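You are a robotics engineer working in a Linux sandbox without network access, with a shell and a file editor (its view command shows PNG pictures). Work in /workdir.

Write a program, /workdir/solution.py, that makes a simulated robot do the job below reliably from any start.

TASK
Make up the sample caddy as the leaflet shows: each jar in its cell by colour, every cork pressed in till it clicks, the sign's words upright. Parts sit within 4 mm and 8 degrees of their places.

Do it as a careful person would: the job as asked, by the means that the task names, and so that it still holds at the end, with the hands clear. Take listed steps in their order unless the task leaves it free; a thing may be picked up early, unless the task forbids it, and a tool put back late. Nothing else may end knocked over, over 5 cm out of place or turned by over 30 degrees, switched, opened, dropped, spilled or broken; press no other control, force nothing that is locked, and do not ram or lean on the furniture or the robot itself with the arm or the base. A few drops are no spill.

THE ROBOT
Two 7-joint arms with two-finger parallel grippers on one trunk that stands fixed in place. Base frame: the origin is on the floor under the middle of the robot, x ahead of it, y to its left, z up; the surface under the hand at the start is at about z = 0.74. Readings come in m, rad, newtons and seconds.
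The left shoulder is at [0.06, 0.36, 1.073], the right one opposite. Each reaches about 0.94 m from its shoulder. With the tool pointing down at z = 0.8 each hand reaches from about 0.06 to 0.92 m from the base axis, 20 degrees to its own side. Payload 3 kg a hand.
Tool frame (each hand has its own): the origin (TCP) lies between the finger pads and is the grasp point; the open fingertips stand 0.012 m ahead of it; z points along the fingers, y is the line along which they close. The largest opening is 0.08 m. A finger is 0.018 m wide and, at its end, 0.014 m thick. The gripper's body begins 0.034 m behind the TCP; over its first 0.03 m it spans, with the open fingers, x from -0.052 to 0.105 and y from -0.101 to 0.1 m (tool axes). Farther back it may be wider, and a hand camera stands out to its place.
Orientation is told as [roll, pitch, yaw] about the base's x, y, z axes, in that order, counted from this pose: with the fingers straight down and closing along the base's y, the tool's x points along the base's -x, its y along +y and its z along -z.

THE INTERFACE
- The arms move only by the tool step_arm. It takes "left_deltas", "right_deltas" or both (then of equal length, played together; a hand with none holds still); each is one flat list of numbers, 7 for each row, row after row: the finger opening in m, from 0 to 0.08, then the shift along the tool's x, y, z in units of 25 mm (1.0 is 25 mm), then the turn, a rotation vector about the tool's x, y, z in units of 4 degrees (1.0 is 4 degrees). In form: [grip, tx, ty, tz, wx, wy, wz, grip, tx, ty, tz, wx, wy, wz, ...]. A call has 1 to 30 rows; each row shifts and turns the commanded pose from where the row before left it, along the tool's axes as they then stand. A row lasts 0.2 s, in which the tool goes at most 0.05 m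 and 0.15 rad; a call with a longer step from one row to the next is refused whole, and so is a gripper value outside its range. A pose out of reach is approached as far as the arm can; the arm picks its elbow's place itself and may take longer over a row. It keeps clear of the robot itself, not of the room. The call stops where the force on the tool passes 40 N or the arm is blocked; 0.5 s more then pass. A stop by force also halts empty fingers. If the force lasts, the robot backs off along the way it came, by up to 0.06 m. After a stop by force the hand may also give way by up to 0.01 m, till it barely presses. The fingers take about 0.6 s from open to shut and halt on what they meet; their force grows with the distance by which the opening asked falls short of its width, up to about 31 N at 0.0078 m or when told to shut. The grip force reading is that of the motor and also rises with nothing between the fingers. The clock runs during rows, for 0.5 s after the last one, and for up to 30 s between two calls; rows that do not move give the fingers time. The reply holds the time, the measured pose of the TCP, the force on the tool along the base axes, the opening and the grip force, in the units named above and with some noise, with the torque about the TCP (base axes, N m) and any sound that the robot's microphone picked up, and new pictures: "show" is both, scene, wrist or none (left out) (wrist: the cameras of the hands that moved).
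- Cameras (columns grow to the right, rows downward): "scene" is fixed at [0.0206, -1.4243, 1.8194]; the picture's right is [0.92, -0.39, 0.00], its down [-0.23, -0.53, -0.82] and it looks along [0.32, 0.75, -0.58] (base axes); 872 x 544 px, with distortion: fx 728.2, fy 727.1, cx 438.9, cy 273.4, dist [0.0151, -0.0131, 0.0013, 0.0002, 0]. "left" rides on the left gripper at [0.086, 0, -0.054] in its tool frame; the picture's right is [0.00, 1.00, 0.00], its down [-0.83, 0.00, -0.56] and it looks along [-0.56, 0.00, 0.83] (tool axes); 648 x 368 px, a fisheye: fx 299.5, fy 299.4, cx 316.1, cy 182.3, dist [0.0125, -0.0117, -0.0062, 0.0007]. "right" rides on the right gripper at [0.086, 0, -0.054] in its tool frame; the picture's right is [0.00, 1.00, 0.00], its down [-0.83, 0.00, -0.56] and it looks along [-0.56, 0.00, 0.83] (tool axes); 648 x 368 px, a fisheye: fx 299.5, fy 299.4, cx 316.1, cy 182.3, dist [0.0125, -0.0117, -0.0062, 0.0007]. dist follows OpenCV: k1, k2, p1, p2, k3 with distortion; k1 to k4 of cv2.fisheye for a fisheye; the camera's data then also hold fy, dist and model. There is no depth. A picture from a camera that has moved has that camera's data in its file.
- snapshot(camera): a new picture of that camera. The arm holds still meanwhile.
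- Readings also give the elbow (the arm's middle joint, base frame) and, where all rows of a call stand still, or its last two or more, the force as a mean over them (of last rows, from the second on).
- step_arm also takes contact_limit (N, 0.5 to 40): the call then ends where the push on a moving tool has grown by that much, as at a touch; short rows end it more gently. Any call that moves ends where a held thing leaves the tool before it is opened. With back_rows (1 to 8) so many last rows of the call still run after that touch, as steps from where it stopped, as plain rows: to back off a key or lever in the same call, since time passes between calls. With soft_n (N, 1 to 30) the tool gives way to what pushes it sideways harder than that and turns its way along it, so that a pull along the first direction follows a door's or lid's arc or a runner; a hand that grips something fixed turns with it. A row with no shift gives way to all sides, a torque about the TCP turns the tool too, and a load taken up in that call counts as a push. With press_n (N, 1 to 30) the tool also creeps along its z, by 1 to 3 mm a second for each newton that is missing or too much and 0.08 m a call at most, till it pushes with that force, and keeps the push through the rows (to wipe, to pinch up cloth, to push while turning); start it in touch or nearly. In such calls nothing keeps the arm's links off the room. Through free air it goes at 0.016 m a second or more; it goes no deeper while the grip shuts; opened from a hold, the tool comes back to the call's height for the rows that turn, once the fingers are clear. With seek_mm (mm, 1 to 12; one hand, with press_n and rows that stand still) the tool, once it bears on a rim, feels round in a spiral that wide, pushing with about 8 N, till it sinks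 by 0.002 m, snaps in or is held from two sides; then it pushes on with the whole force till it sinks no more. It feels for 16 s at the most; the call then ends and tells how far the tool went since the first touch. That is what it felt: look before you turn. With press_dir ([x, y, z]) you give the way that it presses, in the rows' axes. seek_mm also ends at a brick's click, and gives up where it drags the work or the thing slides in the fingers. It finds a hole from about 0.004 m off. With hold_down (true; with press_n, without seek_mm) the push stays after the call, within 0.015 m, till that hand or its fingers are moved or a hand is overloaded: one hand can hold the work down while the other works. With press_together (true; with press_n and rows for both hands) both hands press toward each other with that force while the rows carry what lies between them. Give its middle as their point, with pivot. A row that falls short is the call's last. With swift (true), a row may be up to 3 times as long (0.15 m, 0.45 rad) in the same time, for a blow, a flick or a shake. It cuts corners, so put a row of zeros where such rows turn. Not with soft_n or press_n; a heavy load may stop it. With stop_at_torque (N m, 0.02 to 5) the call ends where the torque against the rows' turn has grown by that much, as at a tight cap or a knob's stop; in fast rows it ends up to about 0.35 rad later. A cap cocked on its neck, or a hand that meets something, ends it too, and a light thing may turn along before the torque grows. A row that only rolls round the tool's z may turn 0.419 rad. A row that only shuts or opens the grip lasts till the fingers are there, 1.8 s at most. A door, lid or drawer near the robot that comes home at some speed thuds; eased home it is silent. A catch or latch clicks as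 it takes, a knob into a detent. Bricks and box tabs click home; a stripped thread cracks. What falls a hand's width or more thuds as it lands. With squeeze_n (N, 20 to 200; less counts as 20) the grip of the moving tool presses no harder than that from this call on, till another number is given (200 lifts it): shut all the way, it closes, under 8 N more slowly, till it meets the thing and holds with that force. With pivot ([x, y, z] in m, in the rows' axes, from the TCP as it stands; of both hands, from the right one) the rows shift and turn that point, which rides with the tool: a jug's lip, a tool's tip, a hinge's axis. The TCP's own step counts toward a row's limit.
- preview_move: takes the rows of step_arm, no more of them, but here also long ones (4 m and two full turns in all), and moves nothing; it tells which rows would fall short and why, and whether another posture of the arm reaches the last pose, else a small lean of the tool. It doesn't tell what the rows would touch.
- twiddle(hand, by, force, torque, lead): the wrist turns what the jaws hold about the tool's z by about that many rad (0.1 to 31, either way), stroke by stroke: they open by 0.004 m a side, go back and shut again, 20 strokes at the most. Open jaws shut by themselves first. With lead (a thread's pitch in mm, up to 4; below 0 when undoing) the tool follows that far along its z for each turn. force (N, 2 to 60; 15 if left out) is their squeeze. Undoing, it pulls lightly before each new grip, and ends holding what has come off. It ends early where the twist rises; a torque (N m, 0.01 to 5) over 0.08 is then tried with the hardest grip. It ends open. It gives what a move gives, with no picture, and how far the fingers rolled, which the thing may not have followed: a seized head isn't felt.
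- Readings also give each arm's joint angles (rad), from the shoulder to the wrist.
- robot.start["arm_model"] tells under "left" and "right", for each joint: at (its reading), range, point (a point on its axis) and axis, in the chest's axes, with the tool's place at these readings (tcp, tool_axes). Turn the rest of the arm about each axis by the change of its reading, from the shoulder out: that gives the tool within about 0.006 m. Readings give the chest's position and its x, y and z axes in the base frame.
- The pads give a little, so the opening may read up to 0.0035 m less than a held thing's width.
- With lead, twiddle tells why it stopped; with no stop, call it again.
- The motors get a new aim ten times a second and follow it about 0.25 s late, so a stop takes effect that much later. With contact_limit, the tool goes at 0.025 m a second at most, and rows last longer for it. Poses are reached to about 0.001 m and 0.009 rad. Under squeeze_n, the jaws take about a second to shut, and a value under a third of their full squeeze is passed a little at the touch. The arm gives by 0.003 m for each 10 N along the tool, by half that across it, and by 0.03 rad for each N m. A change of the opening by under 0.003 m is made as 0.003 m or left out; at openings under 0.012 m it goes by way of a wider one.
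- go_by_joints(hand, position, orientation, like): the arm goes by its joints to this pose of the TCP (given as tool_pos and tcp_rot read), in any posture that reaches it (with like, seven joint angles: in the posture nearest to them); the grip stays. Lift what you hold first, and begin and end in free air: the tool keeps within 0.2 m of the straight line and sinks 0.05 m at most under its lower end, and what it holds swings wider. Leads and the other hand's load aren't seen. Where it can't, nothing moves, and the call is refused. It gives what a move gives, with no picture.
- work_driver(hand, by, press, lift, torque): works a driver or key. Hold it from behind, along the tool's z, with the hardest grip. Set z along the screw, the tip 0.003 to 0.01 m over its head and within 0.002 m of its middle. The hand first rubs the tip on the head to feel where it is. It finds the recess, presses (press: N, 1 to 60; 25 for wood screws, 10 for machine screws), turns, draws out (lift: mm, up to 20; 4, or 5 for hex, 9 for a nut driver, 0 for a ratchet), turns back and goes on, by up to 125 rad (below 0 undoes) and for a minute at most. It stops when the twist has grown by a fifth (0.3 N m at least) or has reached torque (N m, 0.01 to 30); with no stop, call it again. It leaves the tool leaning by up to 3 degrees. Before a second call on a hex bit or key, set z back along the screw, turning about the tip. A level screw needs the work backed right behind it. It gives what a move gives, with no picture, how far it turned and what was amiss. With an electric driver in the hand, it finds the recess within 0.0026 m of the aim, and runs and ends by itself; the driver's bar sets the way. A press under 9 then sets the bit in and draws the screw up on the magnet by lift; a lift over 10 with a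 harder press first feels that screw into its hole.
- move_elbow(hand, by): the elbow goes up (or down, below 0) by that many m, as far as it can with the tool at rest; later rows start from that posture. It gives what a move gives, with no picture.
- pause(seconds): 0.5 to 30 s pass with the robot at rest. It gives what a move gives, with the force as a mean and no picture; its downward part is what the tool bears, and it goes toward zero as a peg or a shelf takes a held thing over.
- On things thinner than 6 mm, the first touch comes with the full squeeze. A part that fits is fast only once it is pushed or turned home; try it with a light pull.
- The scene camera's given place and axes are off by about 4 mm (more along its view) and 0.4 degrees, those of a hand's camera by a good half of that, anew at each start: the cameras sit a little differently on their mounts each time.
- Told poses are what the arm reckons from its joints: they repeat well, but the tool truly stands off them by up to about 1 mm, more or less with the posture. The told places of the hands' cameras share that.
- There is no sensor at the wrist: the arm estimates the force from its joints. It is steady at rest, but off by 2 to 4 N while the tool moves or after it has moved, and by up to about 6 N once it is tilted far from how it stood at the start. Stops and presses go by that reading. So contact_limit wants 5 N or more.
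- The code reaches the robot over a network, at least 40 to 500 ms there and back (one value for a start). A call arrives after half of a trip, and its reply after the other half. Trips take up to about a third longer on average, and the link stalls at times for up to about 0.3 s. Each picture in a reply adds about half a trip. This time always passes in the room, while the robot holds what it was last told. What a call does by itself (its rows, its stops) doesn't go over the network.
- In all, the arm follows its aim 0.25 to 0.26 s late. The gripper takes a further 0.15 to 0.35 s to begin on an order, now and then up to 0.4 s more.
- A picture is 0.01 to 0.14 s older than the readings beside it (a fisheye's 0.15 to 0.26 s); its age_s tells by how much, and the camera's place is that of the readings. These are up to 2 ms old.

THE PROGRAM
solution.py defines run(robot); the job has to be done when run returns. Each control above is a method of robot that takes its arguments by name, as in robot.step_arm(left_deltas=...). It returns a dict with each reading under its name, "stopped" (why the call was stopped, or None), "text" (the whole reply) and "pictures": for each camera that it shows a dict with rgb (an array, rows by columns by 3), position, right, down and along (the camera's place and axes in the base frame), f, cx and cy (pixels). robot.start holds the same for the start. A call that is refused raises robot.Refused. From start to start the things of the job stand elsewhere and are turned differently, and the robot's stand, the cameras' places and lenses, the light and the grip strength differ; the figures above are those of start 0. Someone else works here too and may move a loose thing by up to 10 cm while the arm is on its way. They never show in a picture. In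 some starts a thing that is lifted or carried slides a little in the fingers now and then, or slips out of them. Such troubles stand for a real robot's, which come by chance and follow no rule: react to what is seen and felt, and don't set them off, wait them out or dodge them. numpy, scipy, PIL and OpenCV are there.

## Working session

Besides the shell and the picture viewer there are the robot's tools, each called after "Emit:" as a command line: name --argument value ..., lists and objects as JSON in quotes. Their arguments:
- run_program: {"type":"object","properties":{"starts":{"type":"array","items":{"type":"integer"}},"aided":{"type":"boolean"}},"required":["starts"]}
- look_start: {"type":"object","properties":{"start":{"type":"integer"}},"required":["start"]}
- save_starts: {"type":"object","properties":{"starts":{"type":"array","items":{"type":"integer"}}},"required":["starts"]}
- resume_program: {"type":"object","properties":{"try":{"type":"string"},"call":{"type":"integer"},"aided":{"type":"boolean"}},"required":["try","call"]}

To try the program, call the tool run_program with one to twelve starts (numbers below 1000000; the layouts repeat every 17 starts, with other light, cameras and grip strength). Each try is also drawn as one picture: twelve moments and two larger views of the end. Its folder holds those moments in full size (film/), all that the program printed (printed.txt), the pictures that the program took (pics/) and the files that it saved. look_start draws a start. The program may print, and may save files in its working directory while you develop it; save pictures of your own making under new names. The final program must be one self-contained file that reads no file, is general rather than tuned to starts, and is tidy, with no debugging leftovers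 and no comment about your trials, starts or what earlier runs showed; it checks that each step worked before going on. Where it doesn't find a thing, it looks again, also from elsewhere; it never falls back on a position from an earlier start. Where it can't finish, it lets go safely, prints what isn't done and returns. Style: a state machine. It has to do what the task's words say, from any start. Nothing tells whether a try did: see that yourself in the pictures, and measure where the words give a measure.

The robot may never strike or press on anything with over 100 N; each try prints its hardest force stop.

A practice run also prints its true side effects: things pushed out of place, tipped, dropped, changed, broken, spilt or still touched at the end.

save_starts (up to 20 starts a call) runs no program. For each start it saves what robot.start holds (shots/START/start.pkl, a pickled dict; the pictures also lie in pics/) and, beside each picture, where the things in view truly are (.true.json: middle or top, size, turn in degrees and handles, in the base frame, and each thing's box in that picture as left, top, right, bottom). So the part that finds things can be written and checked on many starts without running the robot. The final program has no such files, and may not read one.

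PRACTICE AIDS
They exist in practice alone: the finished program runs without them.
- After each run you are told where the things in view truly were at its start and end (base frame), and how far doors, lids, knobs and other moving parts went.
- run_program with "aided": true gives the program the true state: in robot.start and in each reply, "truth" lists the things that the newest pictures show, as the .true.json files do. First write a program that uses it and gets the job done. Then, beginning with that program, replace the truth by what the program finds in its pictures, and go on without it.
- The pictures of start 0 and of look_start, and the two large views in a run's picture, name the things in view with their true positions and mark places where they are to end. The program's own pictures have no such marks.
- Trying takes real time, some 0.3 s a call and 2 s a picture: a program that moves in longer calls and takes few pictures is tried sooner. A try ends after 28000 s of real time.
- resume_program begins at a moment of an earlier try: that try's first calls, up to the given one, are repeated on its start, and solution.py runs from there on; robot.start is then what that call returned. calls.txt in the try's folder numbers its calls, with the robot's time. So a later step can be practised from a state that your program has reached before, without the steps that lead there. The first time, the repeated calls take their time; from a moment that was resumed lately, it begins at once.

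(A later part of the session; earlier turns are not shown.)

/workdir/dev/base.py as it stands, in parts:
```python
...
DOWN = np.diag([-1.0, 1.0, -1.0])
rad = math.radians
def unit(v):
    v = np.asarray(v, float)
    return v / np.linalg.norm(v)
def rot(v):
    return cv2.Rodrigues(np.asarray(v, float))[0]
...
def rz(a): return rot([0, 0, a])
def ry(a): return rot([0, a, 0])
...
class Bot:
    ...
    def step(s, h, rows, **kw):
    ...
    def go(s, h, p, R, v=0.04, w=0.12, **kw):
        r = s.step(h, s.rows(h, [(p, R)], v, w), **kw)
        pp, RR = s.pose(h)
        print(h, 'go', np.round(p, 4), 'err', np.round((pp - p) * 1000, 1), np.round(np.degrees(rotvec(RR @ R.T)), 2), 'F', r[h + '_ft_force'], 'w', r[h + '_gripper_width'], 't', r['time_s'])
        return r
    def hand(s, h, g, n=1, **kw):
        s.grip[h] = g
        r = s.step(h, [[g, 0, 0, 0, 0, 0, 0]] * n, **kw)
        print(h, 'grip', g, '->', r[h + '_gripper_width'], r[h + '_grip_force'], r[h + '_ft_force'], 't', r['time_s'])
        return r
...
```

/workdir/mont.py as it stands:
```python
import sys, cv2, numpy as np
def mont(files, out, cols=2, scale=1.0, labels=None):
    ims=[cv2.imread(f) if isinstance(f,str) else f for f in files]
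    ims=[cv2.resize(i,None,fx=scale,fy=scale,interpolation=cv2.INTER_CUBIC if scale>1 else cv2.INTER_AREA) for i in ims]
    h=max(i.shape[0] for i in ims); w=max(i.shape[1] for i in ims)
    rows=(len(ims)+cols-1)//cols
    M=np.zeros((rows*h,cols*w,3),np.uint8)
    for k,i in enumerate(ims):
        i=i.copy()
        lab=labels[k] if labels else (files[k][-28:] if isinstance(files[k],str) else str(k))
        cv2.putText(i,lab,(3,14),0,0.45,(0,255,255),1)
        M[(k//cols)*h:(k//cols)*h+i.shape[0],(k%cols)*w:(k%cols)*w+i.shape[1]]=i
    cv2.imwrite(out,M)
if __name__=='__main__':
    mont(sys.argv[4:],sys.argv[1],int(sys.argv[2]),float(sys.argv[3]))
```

View /workdir/v/a.png

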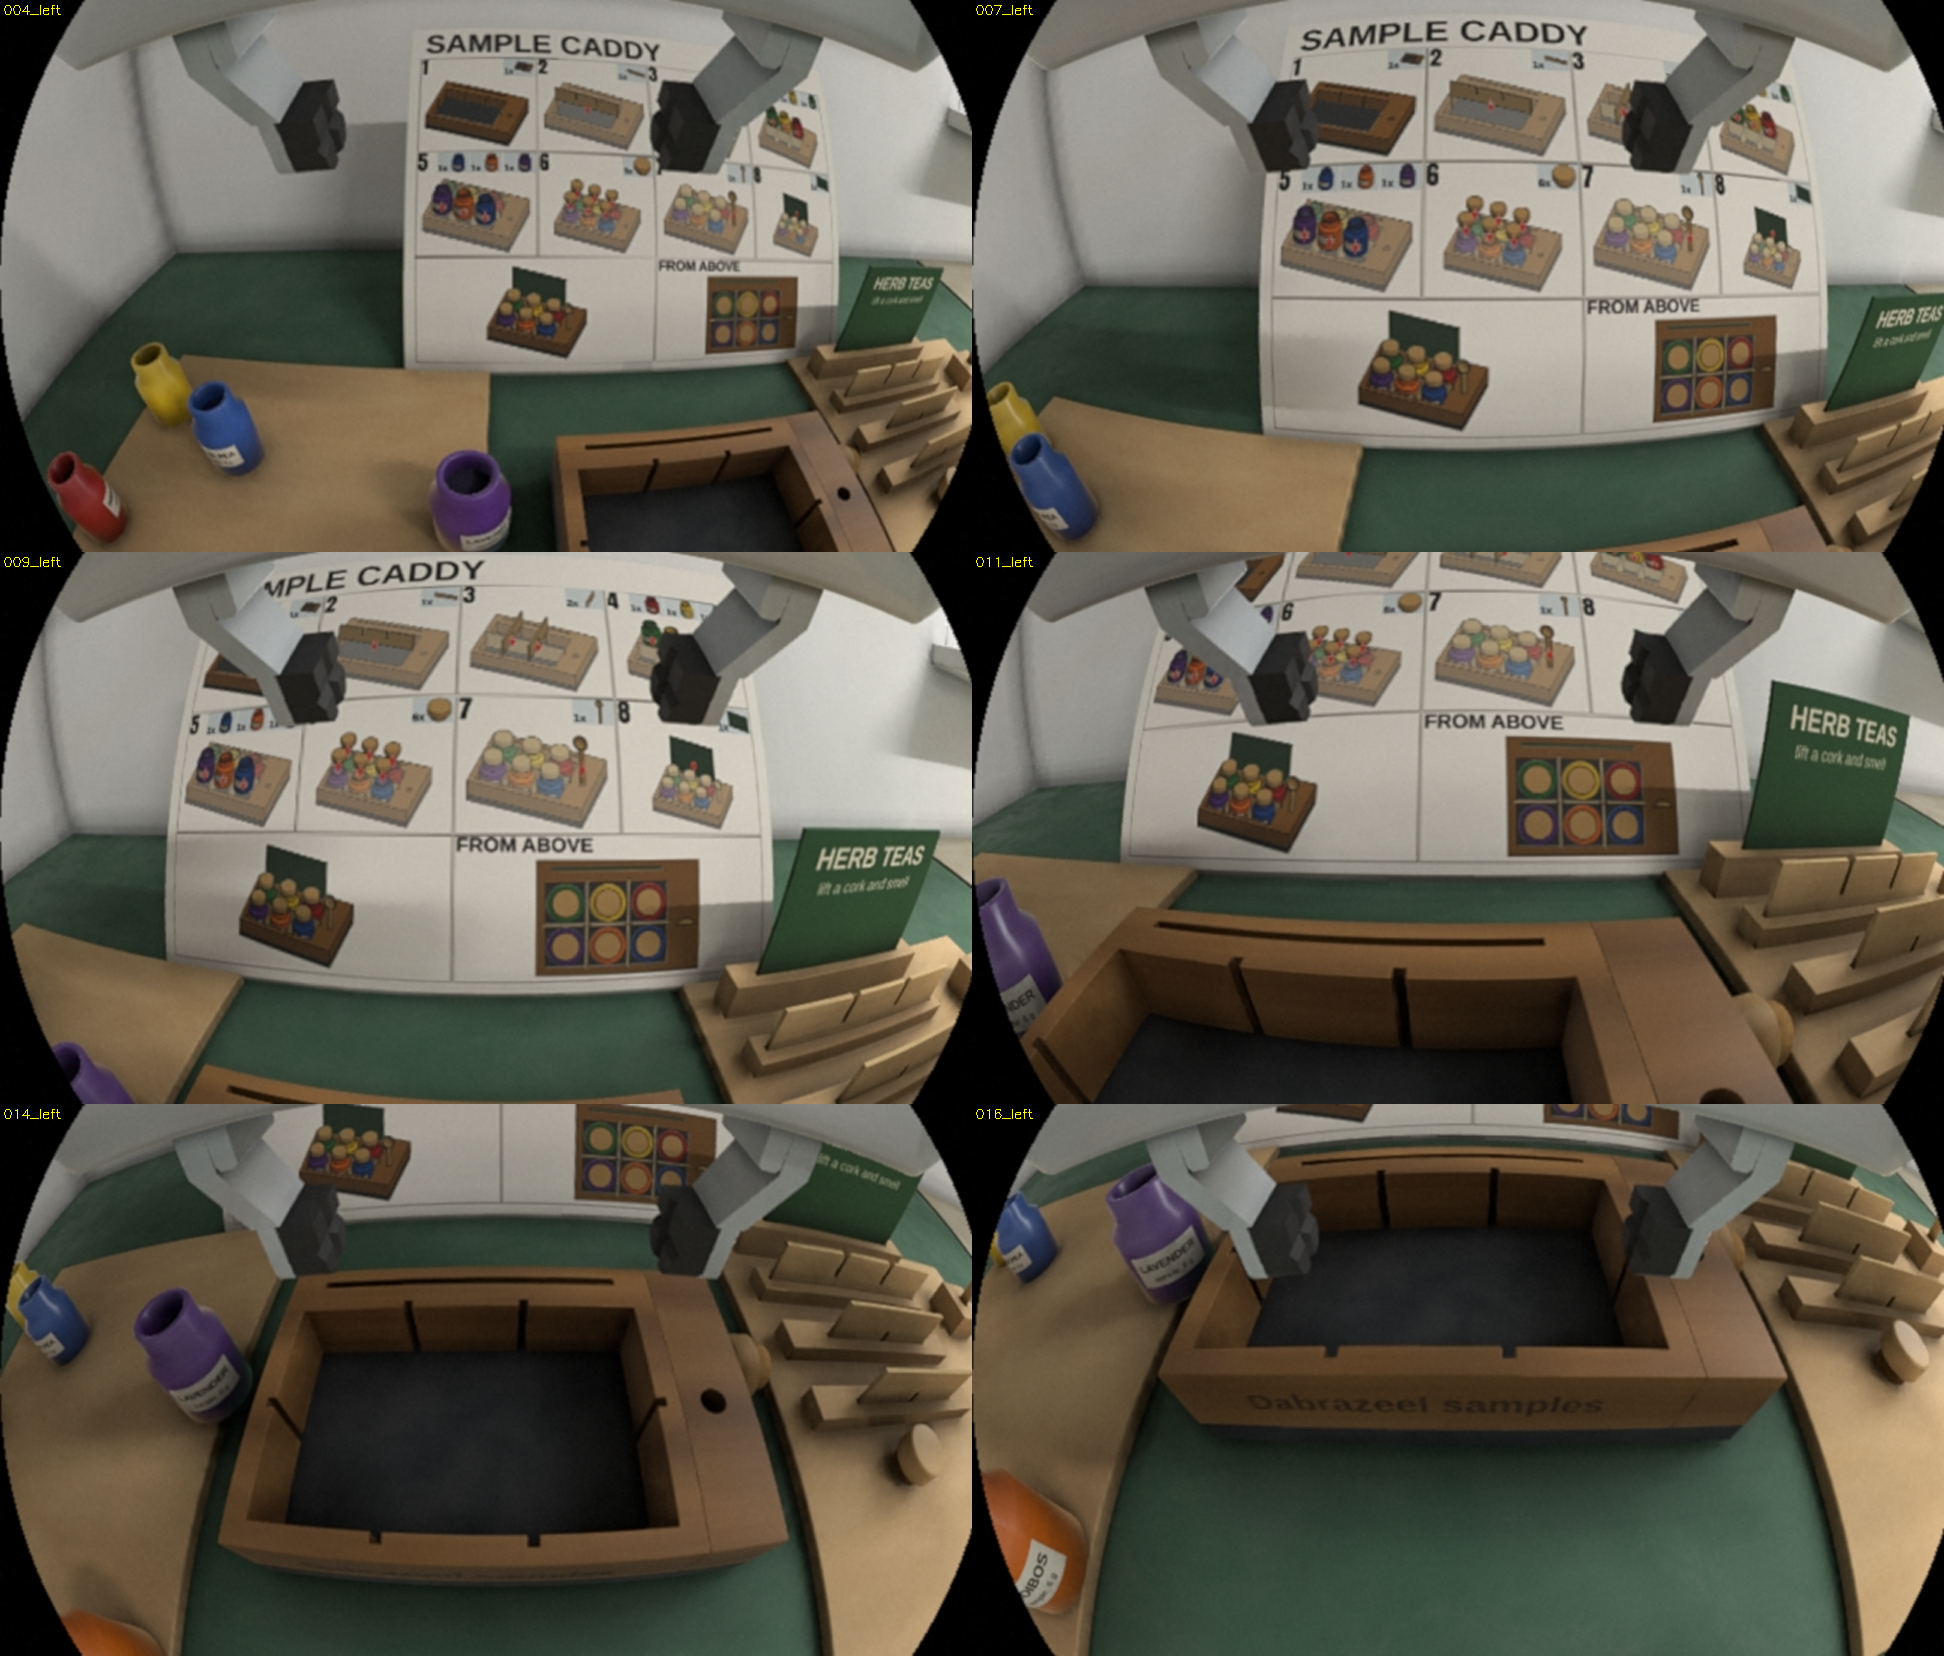

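View /workdir/v/b.png

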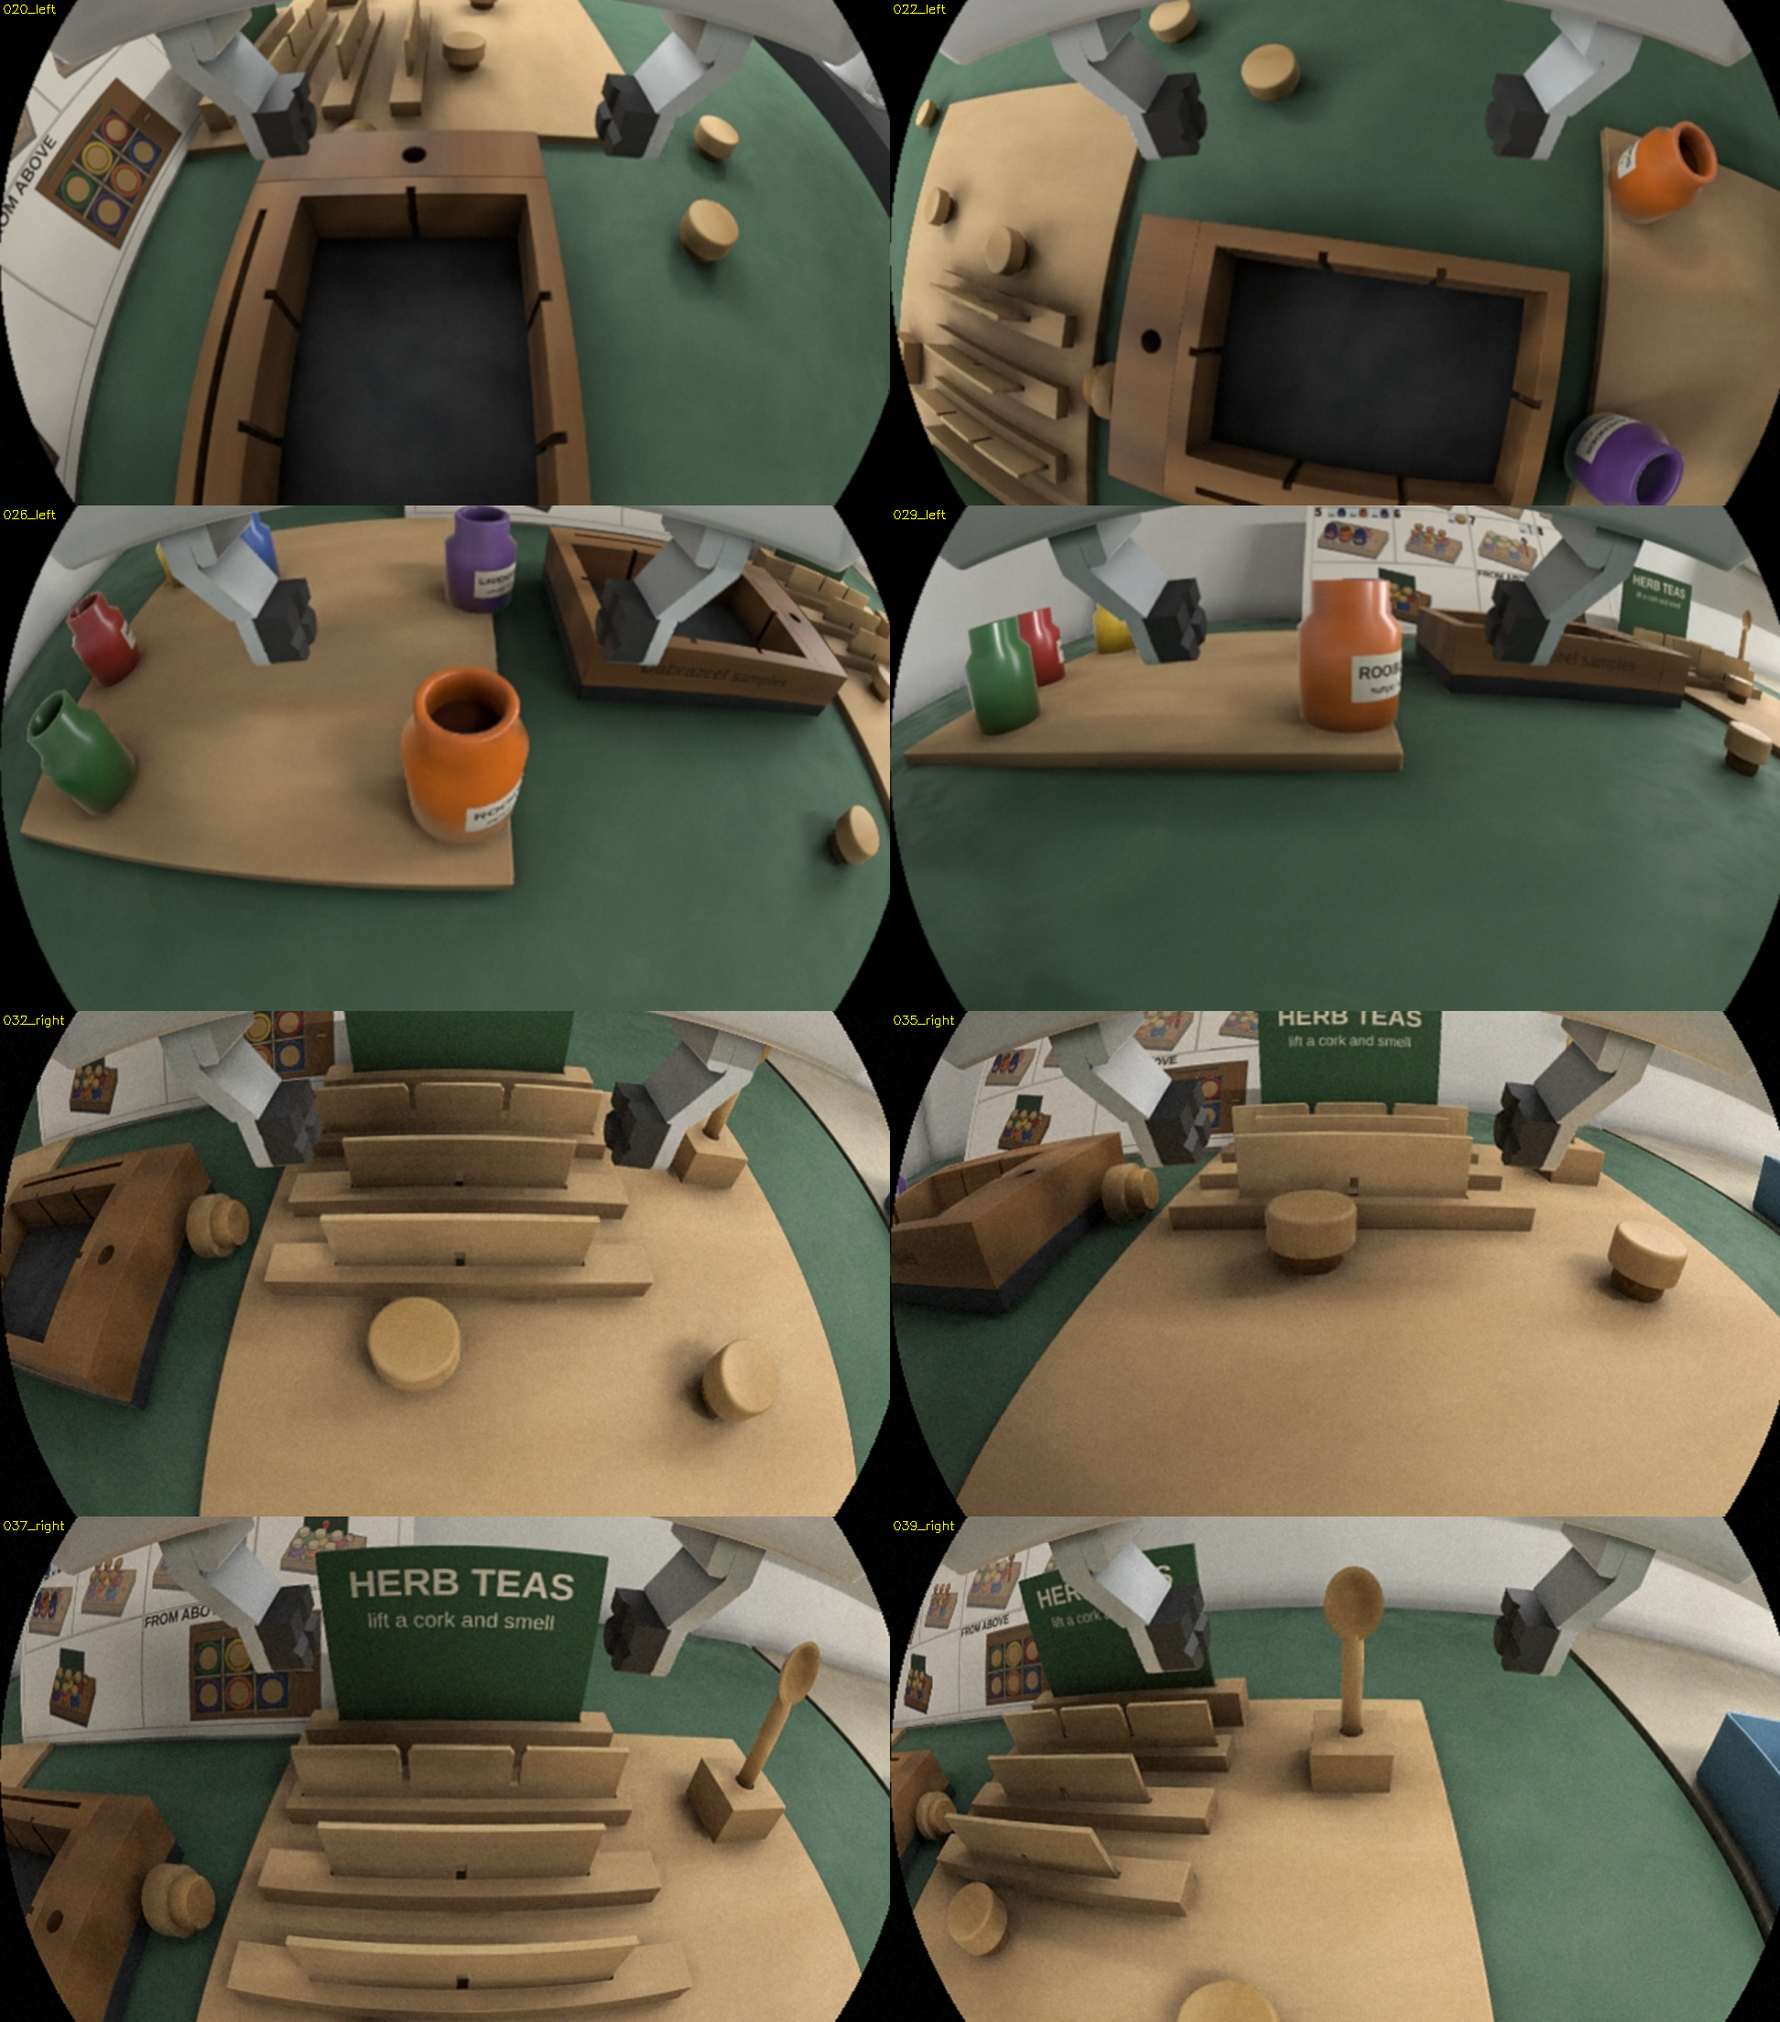

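```bash
cd /workdir/dev; cat > tools.py <<'EOF'
import json, cv2, numpy as np, sys
sys.path.insert(0,'/workdir')
from mont import mont
def loadpic(path):
    d=json.load(open(path+'.json'))
    d={k:(np.array(v) if isinstance(v,list) else v) for k,v in d.items()}
    d['rgb']=cv2.imread(path+'.png')[:,:,::-1].copy()
    return d
class Cam:
    def __init__(s,p):
        s.rgb=p['rgb']; s.pos=np.array(p['position'],float)
        R=np.array([p['right'],p['down'],p['along']],float).T
        u,_,vt=np.linalg.svd(R); s.R=u@vt
        s.f=np.array([p['f'],p['fy']]); s.c=np.array([p['cx'],p['cy']]); s.k=np.array(p['dist']); s.fish=p['model']=='fisheye'
    def proj(s,P):
        c=(np.asarray(P,float)-s.pos)@s.R
        k=s.k
        if s.fish:
            r=np.hypot(c[...,0],c[...,1])+1e-12; th=np.arctan2(r,c[...,2]); t2=th*th
            d=th*(1+t2*(k[0]+t2*(k[1]+t2*(k[2]+t2*k[3]))))
            return c[...,:2]*(d/r)[...,None]*s.f+s.c
        x=c[...,0]/c[...,2]; y=c[...,1]/c[...,2]; r2=x*x+y*y
        g=1+r2*(k[0]+r2*(k[1]+r2*k[4]))
        return np.stack([x*g+2*k[2]*x*y+k[3]*(r2+2*x*x),y*g+k[2]*(r2+2*y*y)+2*k[3]*x*y],-1)*s.f+s.c
    def ray(s,uv):
        uv=np.asarray(uv,float).reshape(-1,1,2)
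        K=np.array([[s.f[0],0,s.c[0]],[0,s.f[1],s.c[1]],[0,0,1]])
        n=(cv2.fisheye.undistortPoints(uv,K,s.k) if s.fish else cv2.undistortPoints(uv,K,s.k)).reshape(-1,2)
        d=np.c_[n,np.ones(len(n))]@s.R.T
        return d/np.linalg.norm(d,axis=1)[:,None]
    def onz(s,uv,z):
        d=s.ray(uv); return s.pos+d*((z-s.pos[2])/d[:,2])[:,None]
def rect(cam,o,u,v,ur,vr,res=0.0002,grid=0.01,gain=1.0):
    """picture on plane o+a*u+b*v; a to the right, b upward"""
    a=np.arange(ur[0],ur[1],res); b=np.arange(vr[1],vr[0],-res)
    A,B=np.meshgrid(a,b)
    P=np.array(o)+A[...,None]*np.array(u)+B[...,None]*np.array(v)
    uv=cam.proj(P).astype(np.float32)
    im=cv2.remap(cam.rgb[:,:,::-1],uv[...,0],uv[...,1],cv2.INTER_CUBIC)
    im=np.clip(im*float(gain),0,255).astype(np.uint8)
    if grid:
        ga=np.arange(np.ceil(ur[0]/grid),ur[1]/grid)*grid; gb=np.arange(np.ceil(vr[0]/grid),vr[1]/grid)*grid
        for x in ga:
            for y in gb:
                cv2.circle(im,(int(round((x-ur[0])/res)),int(round((vr[1]-y)/res))),1,(0,255,255),-1)
        for x in ga[::2]: cv2.putText(im,'%d'%round(x*1000),(int((x-ur[0])/res)-8,im.shape[0]-4),0,0.4,(255,255,0),1)
        for y in gb[::2]: cv2.putText(im,'%d'%round(y*1000),(2,int((vr[1]-y)/res)+4),0,0.4,(255,255,0),1)
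    return im
EOF
python3 - <<'EOF'
from tools import *
R='/workdir/runs/003_start15/pics/'
ims=[rect(Cam(loadpic(R+n)),[0.746,0.068,0.784],[0,-1,0],[1,0,0],(-.11,.11),(-.075,.075),0.00025,gain=2) for n in ['014_left','020_left','022_left','016_left']]
mont(ims,'../v/a.png',2)
EOF
```

```text
(no output)
```

View /workdir/v/a.png

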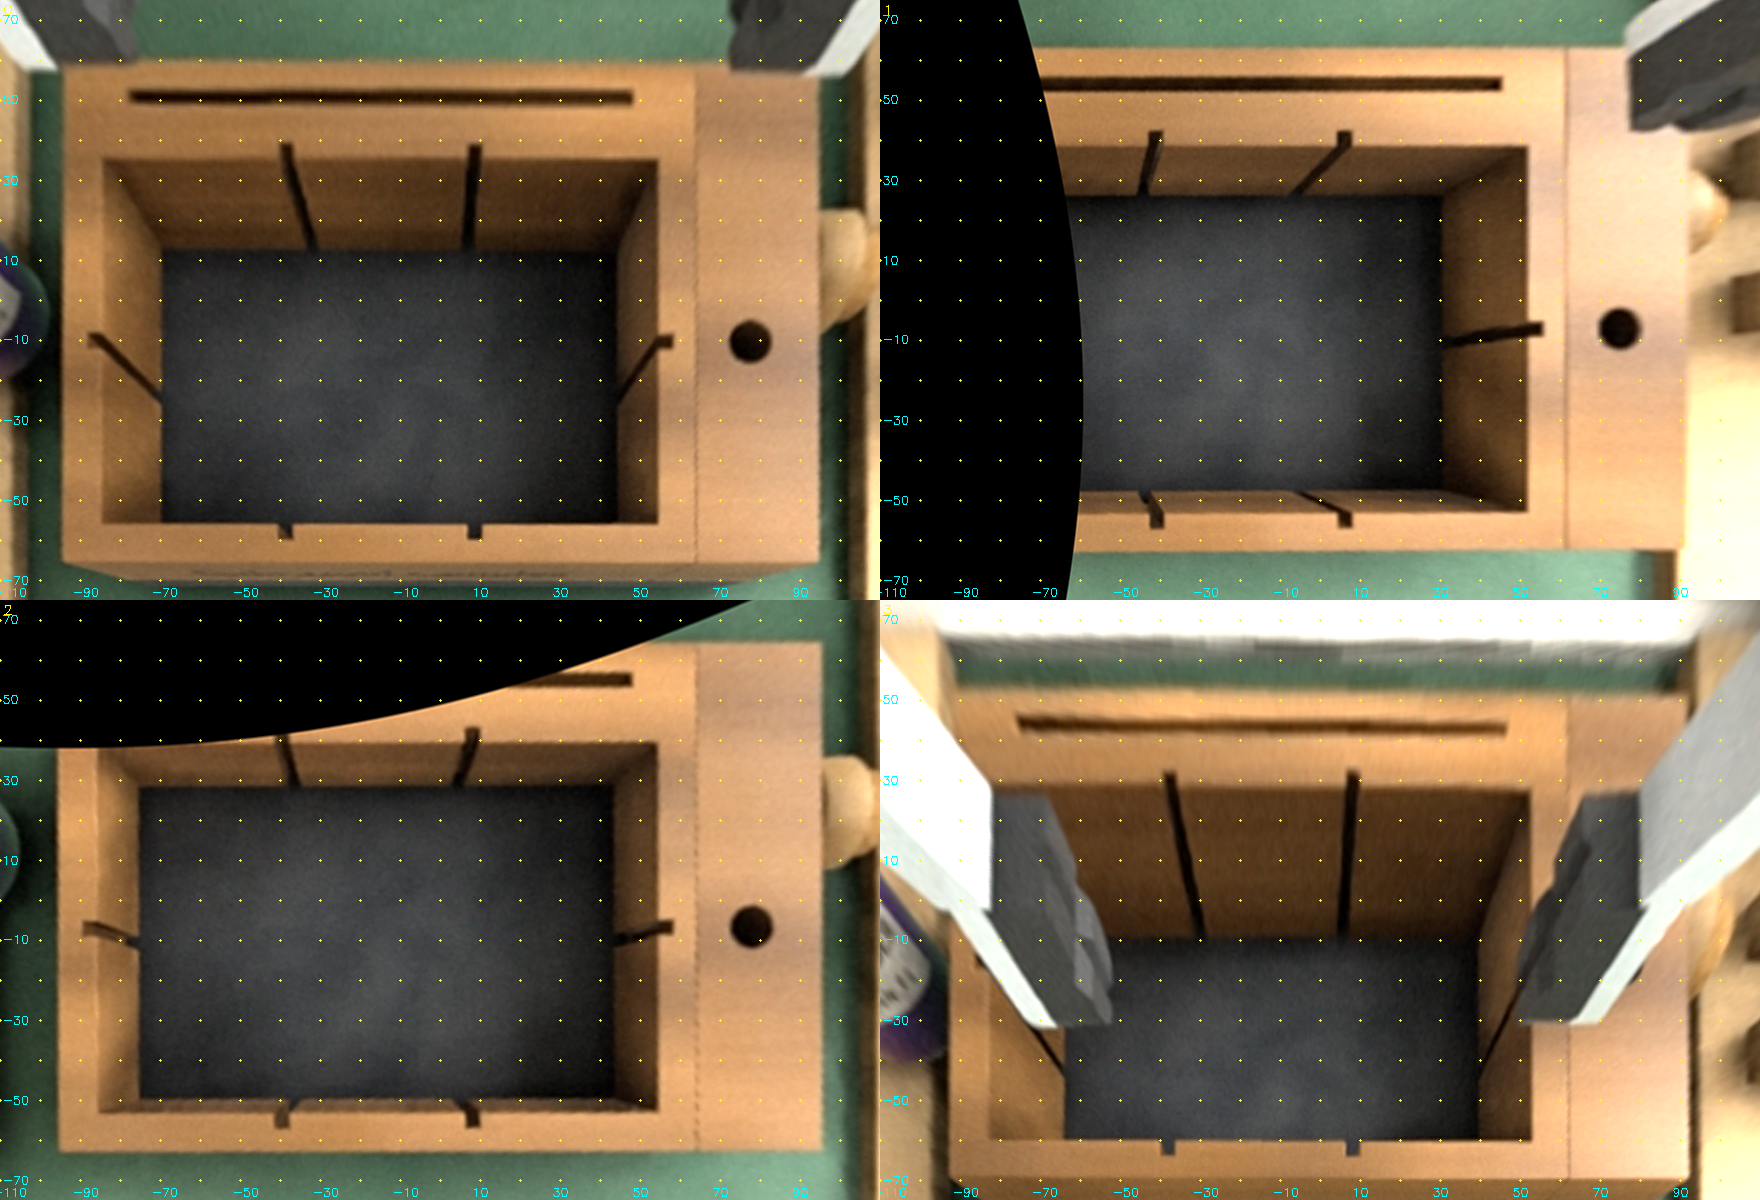

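```bash
cd /workdir/dev; cat > m1.py <<'EOF'
from tools import *
from base import *
from scipy.optimize import least_squares
from scipy.ndimage import map_coordinates
import copy
R='/workdir/runs/003_start15/pics/'
names=['004_left','011_left','014_left','016_left','020_left','022_left','026_left','029_left']
cams=[Cam(loadpic(R+n)) for n in names]
D=dict(cx=.746,cy=.068,yaw=-np.pi/2,top=.779,L=.098,W=.065,ix0=-.0875,ix1=.056,iy0=-.055,iy1=.040,sx0=-.081,sx1=.05,sy0=.0545,sy1=.058,hx=.0805,hy=-.0075,hr=.0055,fl=.750,bl=.750,
  g1=-.0403,g2=.009,gw=.0018,gd=.004,tx=0,ty=0,tz=0,rx=0,ry=0,rz=0)
K=list(D)
def segs(d):
    S=[]; t=d['top']
    def a(p,q,tag,nrm=None): S.append((np.array(p,float),np.array(q,float),tag,nrm))
    L,W=d['L'],d['W']
    for s in (-1,1):
        a((-L,s*W,t),(L,s*W,t),'o'); a((s*L,-W,t),(s*L,W,t),'o')
        a((-L,s*W,d['bl']),(L,s*W,d['bl']),'b',(0,s,0))
    for y,n in ((d['iy0'],1),(d['iy1'],-1)):
        for x0,x1 in ((d['ix0'],d['g1']-.003),(d['g1']+.003,d['g2']-.003),(d['g2']+.003,d['ix1'])):
            a((x0,y,t),(x1,y,t),'i'); a((x0,y,d['fl']),(x1,y,d['fl']),'f',(0,n,0))
        for g in (d['g1'],d['g2']):
            for s in (-1,1): a((g+s*d['gw'],y,t),(g+s*d['gw'],y,d['fl']),'g',(0,n,0))
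    m=(d['iy0']+d['iy1'])/2
    for x,n in ((d['ix0'],1),(d['ix1'],-1)):
        for y0,y1 in ((d['iy0'],m-.003),(m+.003,d['iy1'])):
            a((x,y0,t),(x,y1,t),'i'); a((x,y0,d['fl']),(x,y1,d['fl']),'f',(n,0,0))
        for s in (-1,1): a((x,m+s*d['gw'],t),(x,m+s*d['gw'],d['fl']),'g',(n,0,0))
    for y in (d['sy0'],d['sy1']): a((d['sx0'],y,t),(d['sx1'],y,t),'s')
    for x in (d['sx0'],d['sx1']): a((x,d['sy0'],t),(x,d['sy1'],t),'e')
    for k in range(12):
        a0,a1=k*np.pi/6-.05,k*np.pi/6+.05
        a((d['hx']+d['hr']*np.cos(a0),d['hy']+d['hr']*np.sin(a0),t),(d['hx']+d['hr']*np.cos(a1),d['hy']+d['hr']*np.sin(a1),t),'h')
    return S
S0=segs(D); NS=[max(1,int(np.linalg.norm(p-q)/.004)) for p,q,_,_ in S0]
def pts(d):
    P=[];T=[]
    for (p,q,_,_),n in zip(segs(d),NS):
        f=(np.arange(n)+1)/(n+1); P.append(p+f[:,None]*(q-p)); T.append(np.tile(unit(q-p),(n,1)))
    Rz=rz(d['yaw']); return np.vstack(P)@Rz.T+[d['cx'],d['cy'],0],np.vstack(T)@Rz.T
tags=np.concatenate([[s[2]]*n for s,n in zip(S0,NS)]); NR=np.vstack([[s[3] or (0,0,1)]*n for s,n in zip(S0,NS)])@rz(D['yaw']).T
def cc(c,d):
    c=copy.copy(c); c.pos=c.pos+c.R@[d['tx'],d['ty'],d['tz']]; c.R=c.R@rot([d['rx'],d['ry'],d['rz']]); return c
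def search(c,P,T,rng):
    uv=c.proj(P); t=c.proj(P+T*1e-4)-uv; t/=np.linalg.norm(t,axis=1)[:,None]; n=np.c_[-t[:,1],t[:,0]]
    s=np.arange(-rng-1,rng+1.01,.25)
    im=cv2.GaussianBlur(c.rgb.astype(np.float32),(0,0),.6)
    Q=uv[:,None]+n[:,None]*s[None,:,None]
    pr=cv2.remap(im,Q[...,0].astype(np.float32),Q[...,1].astype(np.float32),cv2.INTER_CUBIC)
    g=np.linalg.norm(pr[:,6:]-pr[:,:-6],axis=2); s=s[3:-3]
    k=np.argmax(g*np.exp(-.5*(s/rng/1.2)**2),1); k=np.clip(k,1,len(s)-2); i=np.arange(len(k))
    for _ in range(3):
        k=np.clip(k+(g[i,k+1]>g[i,k])-(g[i,k-1]>g[i,k]).astype(int),1,len(s)-2)
    a,b,e=g[i,k-1],g[i,k],g[i,k+1]; off=s[k]+.25*np.clip(.5*(a-e)/(a-2*b+e-1e-9),-1,1)
    ok=(b>8)&(uv[:,0]>30)&(uv[:,0]<610)&(uv[:,1]>3)&(uv[:,1]<245)&(k>1)&(k<len(s)-2)
    return uv+n*off[:,None],n,ok
for it,rng in enumerate([5,4,3,2,2,1.5,1.5,1.5]):
    P,T=pts(D); obs=[]
    for c in cams:
        c2=cc(c,D); q,n,ok=search(c2,P,T,rng)
        ok&=((c2.pos-P)*NR).sum(1)>.01
        # visible through opening
        h=P+(c2.pos-P)*((D['top']-P[:,2])/(c2.pos[2]-P[:,2]))[:,None]; hl=(h-[D['cx'],D['cy'],0])@rz(D['yaw'])
        ins=(hl[:,0]>D['ix0'])&(hl[:,0]<D['ix1'])&(hl[:,1]>D['iy0'])&(hl[:,1]<D['iy1'])
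        ok&=ins|~np.isin(tags,['f','g'])
        if it<3: ok&=np.isin(tags,['o','i','h','f'])
        obs.append((q,n,ok))
    def res(x,ret=False):
        d=dict(zip(K,x)); P,_=pts(d)
        r=[((cc(c,d).proj(P)-q)*n).sum(1)[ok] for c,(q,n,ok) in zip(cams,obs)]
        if ret: return r
        return np.r_[np.concatenate(r),(x-x0)*30]
    x0=np.array([D[k] for k in K])
    o=least_squares(res,x0,loss='cauchy',f_scale=max(.3,rng/4),x_scale=1e-3,max_nfev=15); D=dict(zip(K,o.x))
print({k:round(float(v)*1000,2) for k,v in D.items()}); print([(len(r),round(float(np.median(abs(r))),2)) for r in res(o.x,True)])
import pickle; pickle.dump(D,open('D.pkl','wb'))
EOF
python3 m1.py
```

```text
{'cx': 747.56, 'cy': 67.67, 'yaw': -1570.8, 'top': 779.39, 'L': 99.44, 'W': 66.31, 'ix0': -89.13, 'ix1': 57.1, 'iy0': -56.32, 'iy1': 40.32, 'sx0': -80.82, 'sx1': 50.25, 'sy0': 54.8, 'sy1': 58.54, 'hx': 81.42, 'hy': -7.78, 'hr': 5.55, 'fl': 749.38, 'bl': 749.56, 'g1': -43.77, 'g2': 4.9, 'gw': 1.81, 'gd': 4.0, 'tx': -0.5, 'ty': 0.66, 'tz': -2.0, 'rx': -1.6, 'ry': 1.6, 'rz': 0.52}
[(276, 0.24), (220, 0.2), (378, 0.23), (155, 0.59), (303, 0.26), (391, 0.24), (50, 0.44), (48, 0.27)]
```

```bash
cd /workdir/dev; sed -i 's/g1=-.0403,g2=.009/g1=-.0403,g2=.0085/; s/if it<3: ok&=np.isin(tags,\[.o.,.i.,.h.,.f.\])/if it<3: ok\&=np.isin(tags,["o","i","h","f"])/' m1.py
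python3 - <<'EOF'
import re
s=open('m1.py').read()
s=s.replace("    P,T=pts(D); obs=[]","    if it==3: w=(D['ix1']-D['ix0']+.003)/3; D['g1']=D['ix0']+w-.0015; D['g2']=D['ix1']-w+.0015\n    P,T=pts(D); obs=[]")
s=s.replace("rx=0,ry=0,rz=0)","rx=0,ry=0,rz=0,df=0,dk=0)").replace("; return c\n","; c.f=c.f*(1+d['df']*DF); c.k=c.k+[d['dk']*DF,0,0,0]; return c\n").replace("D=dict(cx","DF=float(sys.argv[1])\nD=dict(cx",1)
s+='''
ims=[]
P,T=pts(D)
for c,(q,n,ok) in list(zip(cams,obs))[2:6]:
    im=cv2.resize(np.clip(c.rgb[:,:,::-1]*1.6,0,255).astype(np.uint8),None,fx=1.5,fy=1.5,interpolation=cv2.INTER_CUBIC)
    uv=cc(c,D).proj(P); r=((uv-q)*n).sum(1)
    for u,nn,rr in zip(uv[ok],n[ok],r[ok]):
        u=(u+.5)*1.5-.5; cv2.line(im,tuple(int(v*16) for v in u),tuple(int(v*16) for v in u-nn*np.clip(rr,-1,1)*10),(0,255,255),1,16,4)
    ims.append(im)
mont(ims,'../v/a.png',2)
'''
open('m1.py','w').write(s)
EOF
python3 m1.py 1; python3 m1.py 0
```

```text
{'cx': 747.13, 'cy': 67.72, 'yaw': -1569.55, 'top': 780.51, 'L': 98.41, 'W': 65.59, 'ix0': -88.35, 'ix1': 56.44, 'iy0': -55.61, 'iy1': 39.98, 'sx0': -81.01, 'sx1': 49.69, 'sy0': 54.26, 'sy1': 57.98, 'hx': 80.56, 'hy': -7.84, 'hr': 5.45, 'fl': 750.82, 'bl': 749.75, 'g1': -40.6, 'g2': 8.47, 'gw': 1.93, 'gd': 4.0, 'tx': -0.56, 'ty': 0.73, 'tz': -0.2, 'rx': -1.66, 'ry': 2.36, 'rz': -0.04, 'df': -7.62, 'dk': 2.84}
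[(302, 0.17), (273, 0.21), (390, 0.23), (65, 0.99), (344, 0.21), (416, 0.2), (52, 0.44), (49, 0.28)]
{'cx': 747.32, 'cy': 67.7, 'yaw': -1570.19, 'top': 780.03, 'L': 98.76, 'W': 65.89, 'ix0': -88.56, 'ix1': 56.66, 'iy0': -55.85, 'iy1': 40.08, 'sx0': -81.0, 'sx1': 49.82, 'sy0': 54.5, 'sy1': 58.24, 'hx': 80.79, 'hy': -7.82, 'hr': 5.5, 'fl': 750.21, 'bl': 749.38, 'g1': -40.85, 'g2': 8.44, 'gw': 1.95, 'gd': 4.0, 'tx': -0.41, 'ty': 0.82, 'tz': -1.55, 'rx': -0.74, 'ry': 1.34, 'rz': 0.33, 'df': 0.0, 'dk': 0.0}
[(291, 0.22), (253, 0.23), (393, 0.23), (102, 0.85), (344, 0.21), (416, 0.21), (51, 0.53), (47, 0.26)]
```

View /workdir/v/a.png

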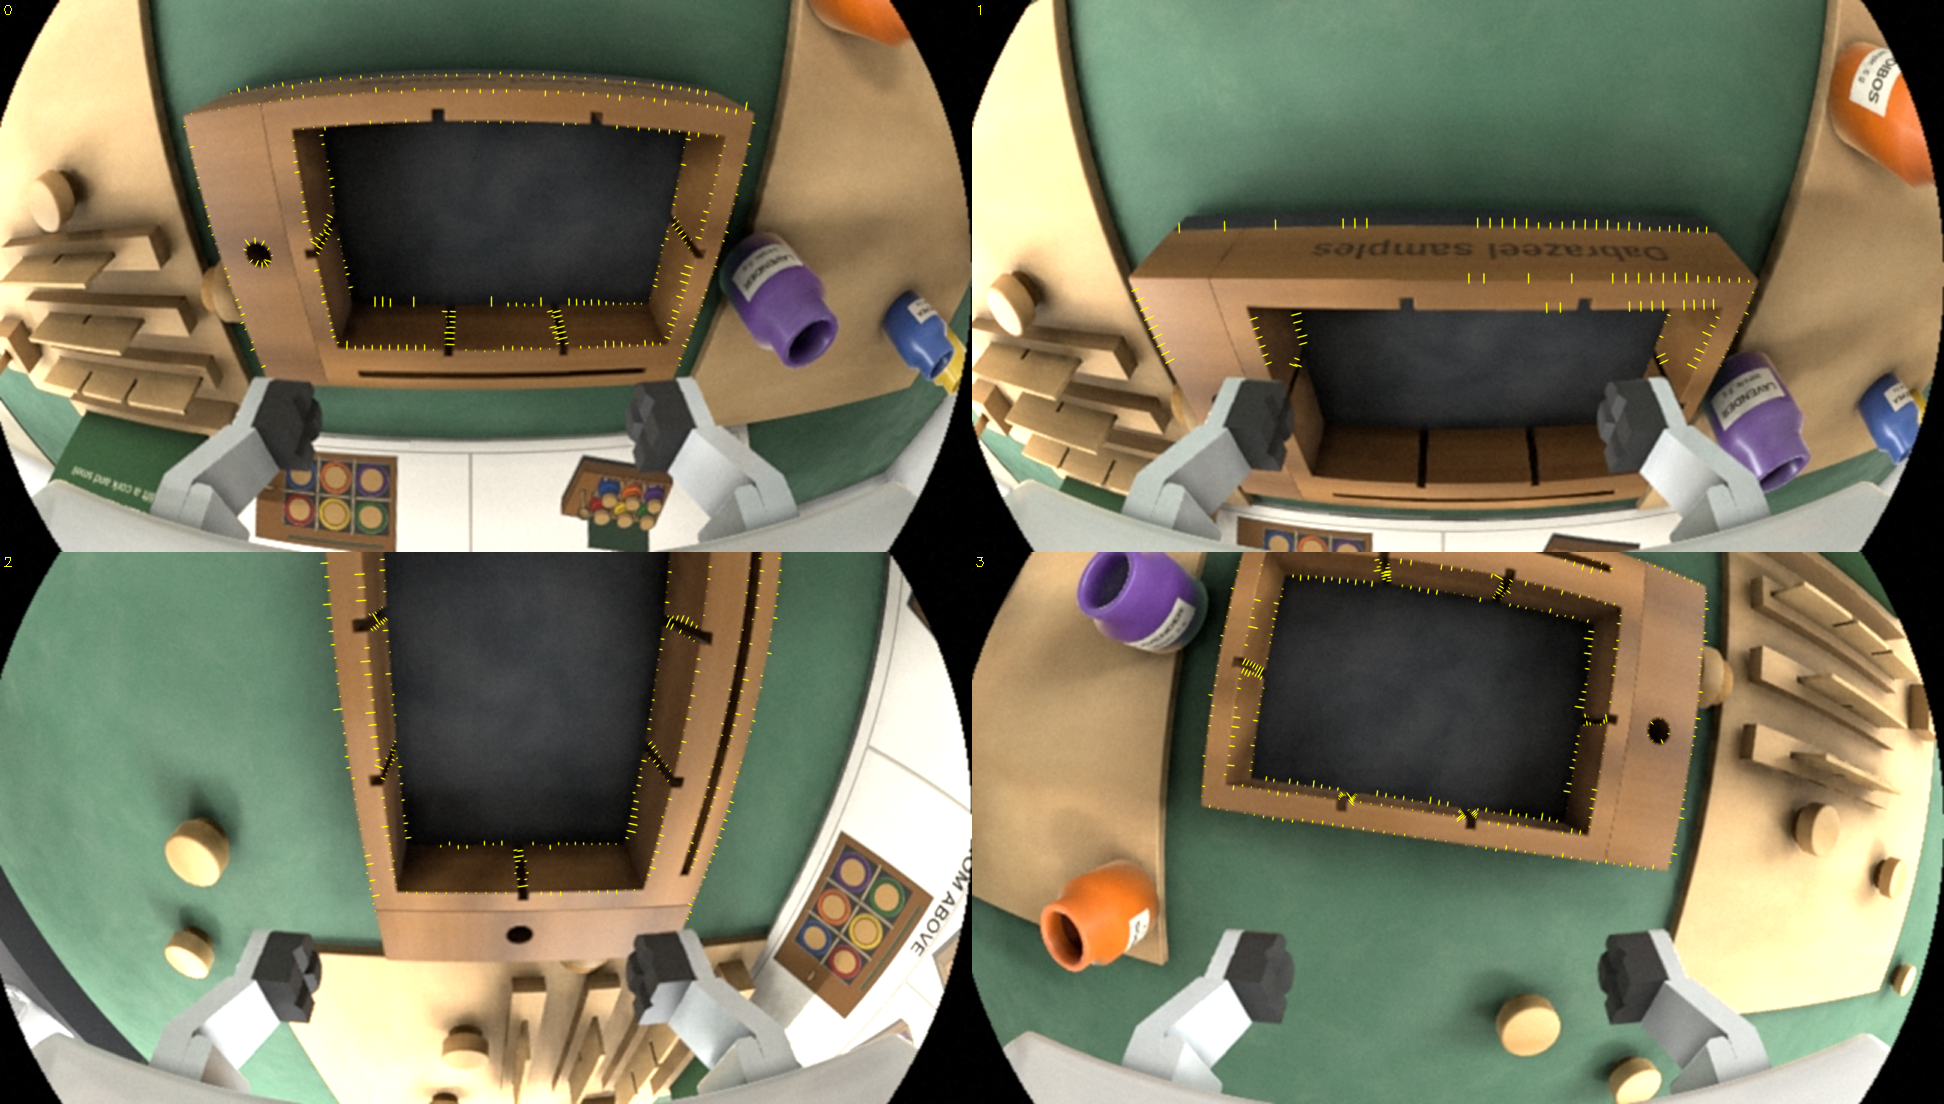

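```bash
cd /workdir/dev; cat > p2.py <<'EOF'
def run(robot):
    b = Bot(robot)
    T = lambda yaw=0, tilt=0: ry(-rad(tilt)) @ rz(rad(yaw)) @ DOWN
    h='left'
    b.go(h, [0.68, 0.07, 0.85], T(-90))
    def rd(tag):
        r=b.last; print(tag, r[h+'_tool_pos'], r[h+'_tcp_rot'], r[h+'_ft_force'], r[h+'_moment'], r['time_s'])
    rd('a')
    for i in range(3):
        b.step(h,[[0.08,0,0,0,0,0,0]]); rd('zero')
    for i in range(5):
        b.step(h,[[0.08,0,0.008,0,0,0,0]]); rd('y+0.2')
    for i in range(5):
        b.step(h,[[0.08,0,-0.008,0,0,0,0]]); rd('y-0.2')
    for i in range(4):
        b.step(h,[[0.08,0,0,0,0,0,0.04]]); rd('wz+')
    for i in range(4):
        b.step(h,[[0.08,0,0,0,0,0,-0.04]]); rd('wz-')
    for i in range(4):
        b.step(h,[[0.08,0,0,0.08,0,0,0]]); rd('z+2')
    for i in range(4):
        b.go(h, [0.68, 0.07, 0.85], T(-90))
    # feel the top of the caddy at the sign wall with shut fingers
    b.hand(h,0.0)
    b.go(h,[0.746+0.04,0.068-0.08,0.81],T(-90,0))
    r=b.go(h,[0.746+0.04,0.068-0.08,0.78],T(-90,0),v=0.002,contact_limit=6); rd('touch')
    b.go(h,[0.746+0.04,0.068-0.08,0.83],T(-90,0))
    b.hand(h,0.04)
    # grip the front wall
    b.go(h,[0.686,0.068,0.82],T(-90))
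    b.go(h,[0.686,0.068,0.770],T(-90),v=0.015)
    b.last=robot.pause(seconds=1); rd('before')
    b.hand(h,0.0,show='wrist')
    b.go(h,[0.686,0.068,0.80],T(-90),v=0.005,show='both')
    b.last=robot.pause(seconds=1); rd('lifted')
    print([t for t in b.last['truth'] if 'caddy' in t['name']])
    b.go(h,[0.66,0.068,0.86],T(-90),v=0.01)
    b.go(h,[0.40,0.12,0.86],T(-40),v=0.02,show='both')
    b.go(h,[0.40,0.12,0.765],T(-40),v=0.005,contact_limit=8)
    b.hand(h,0.04)
    b.go(h,[0.40,0.12,0.9],T(-40),show='both')
EOF
cat base.py p2.py > ../solution.py
```

```text
(no output)
```

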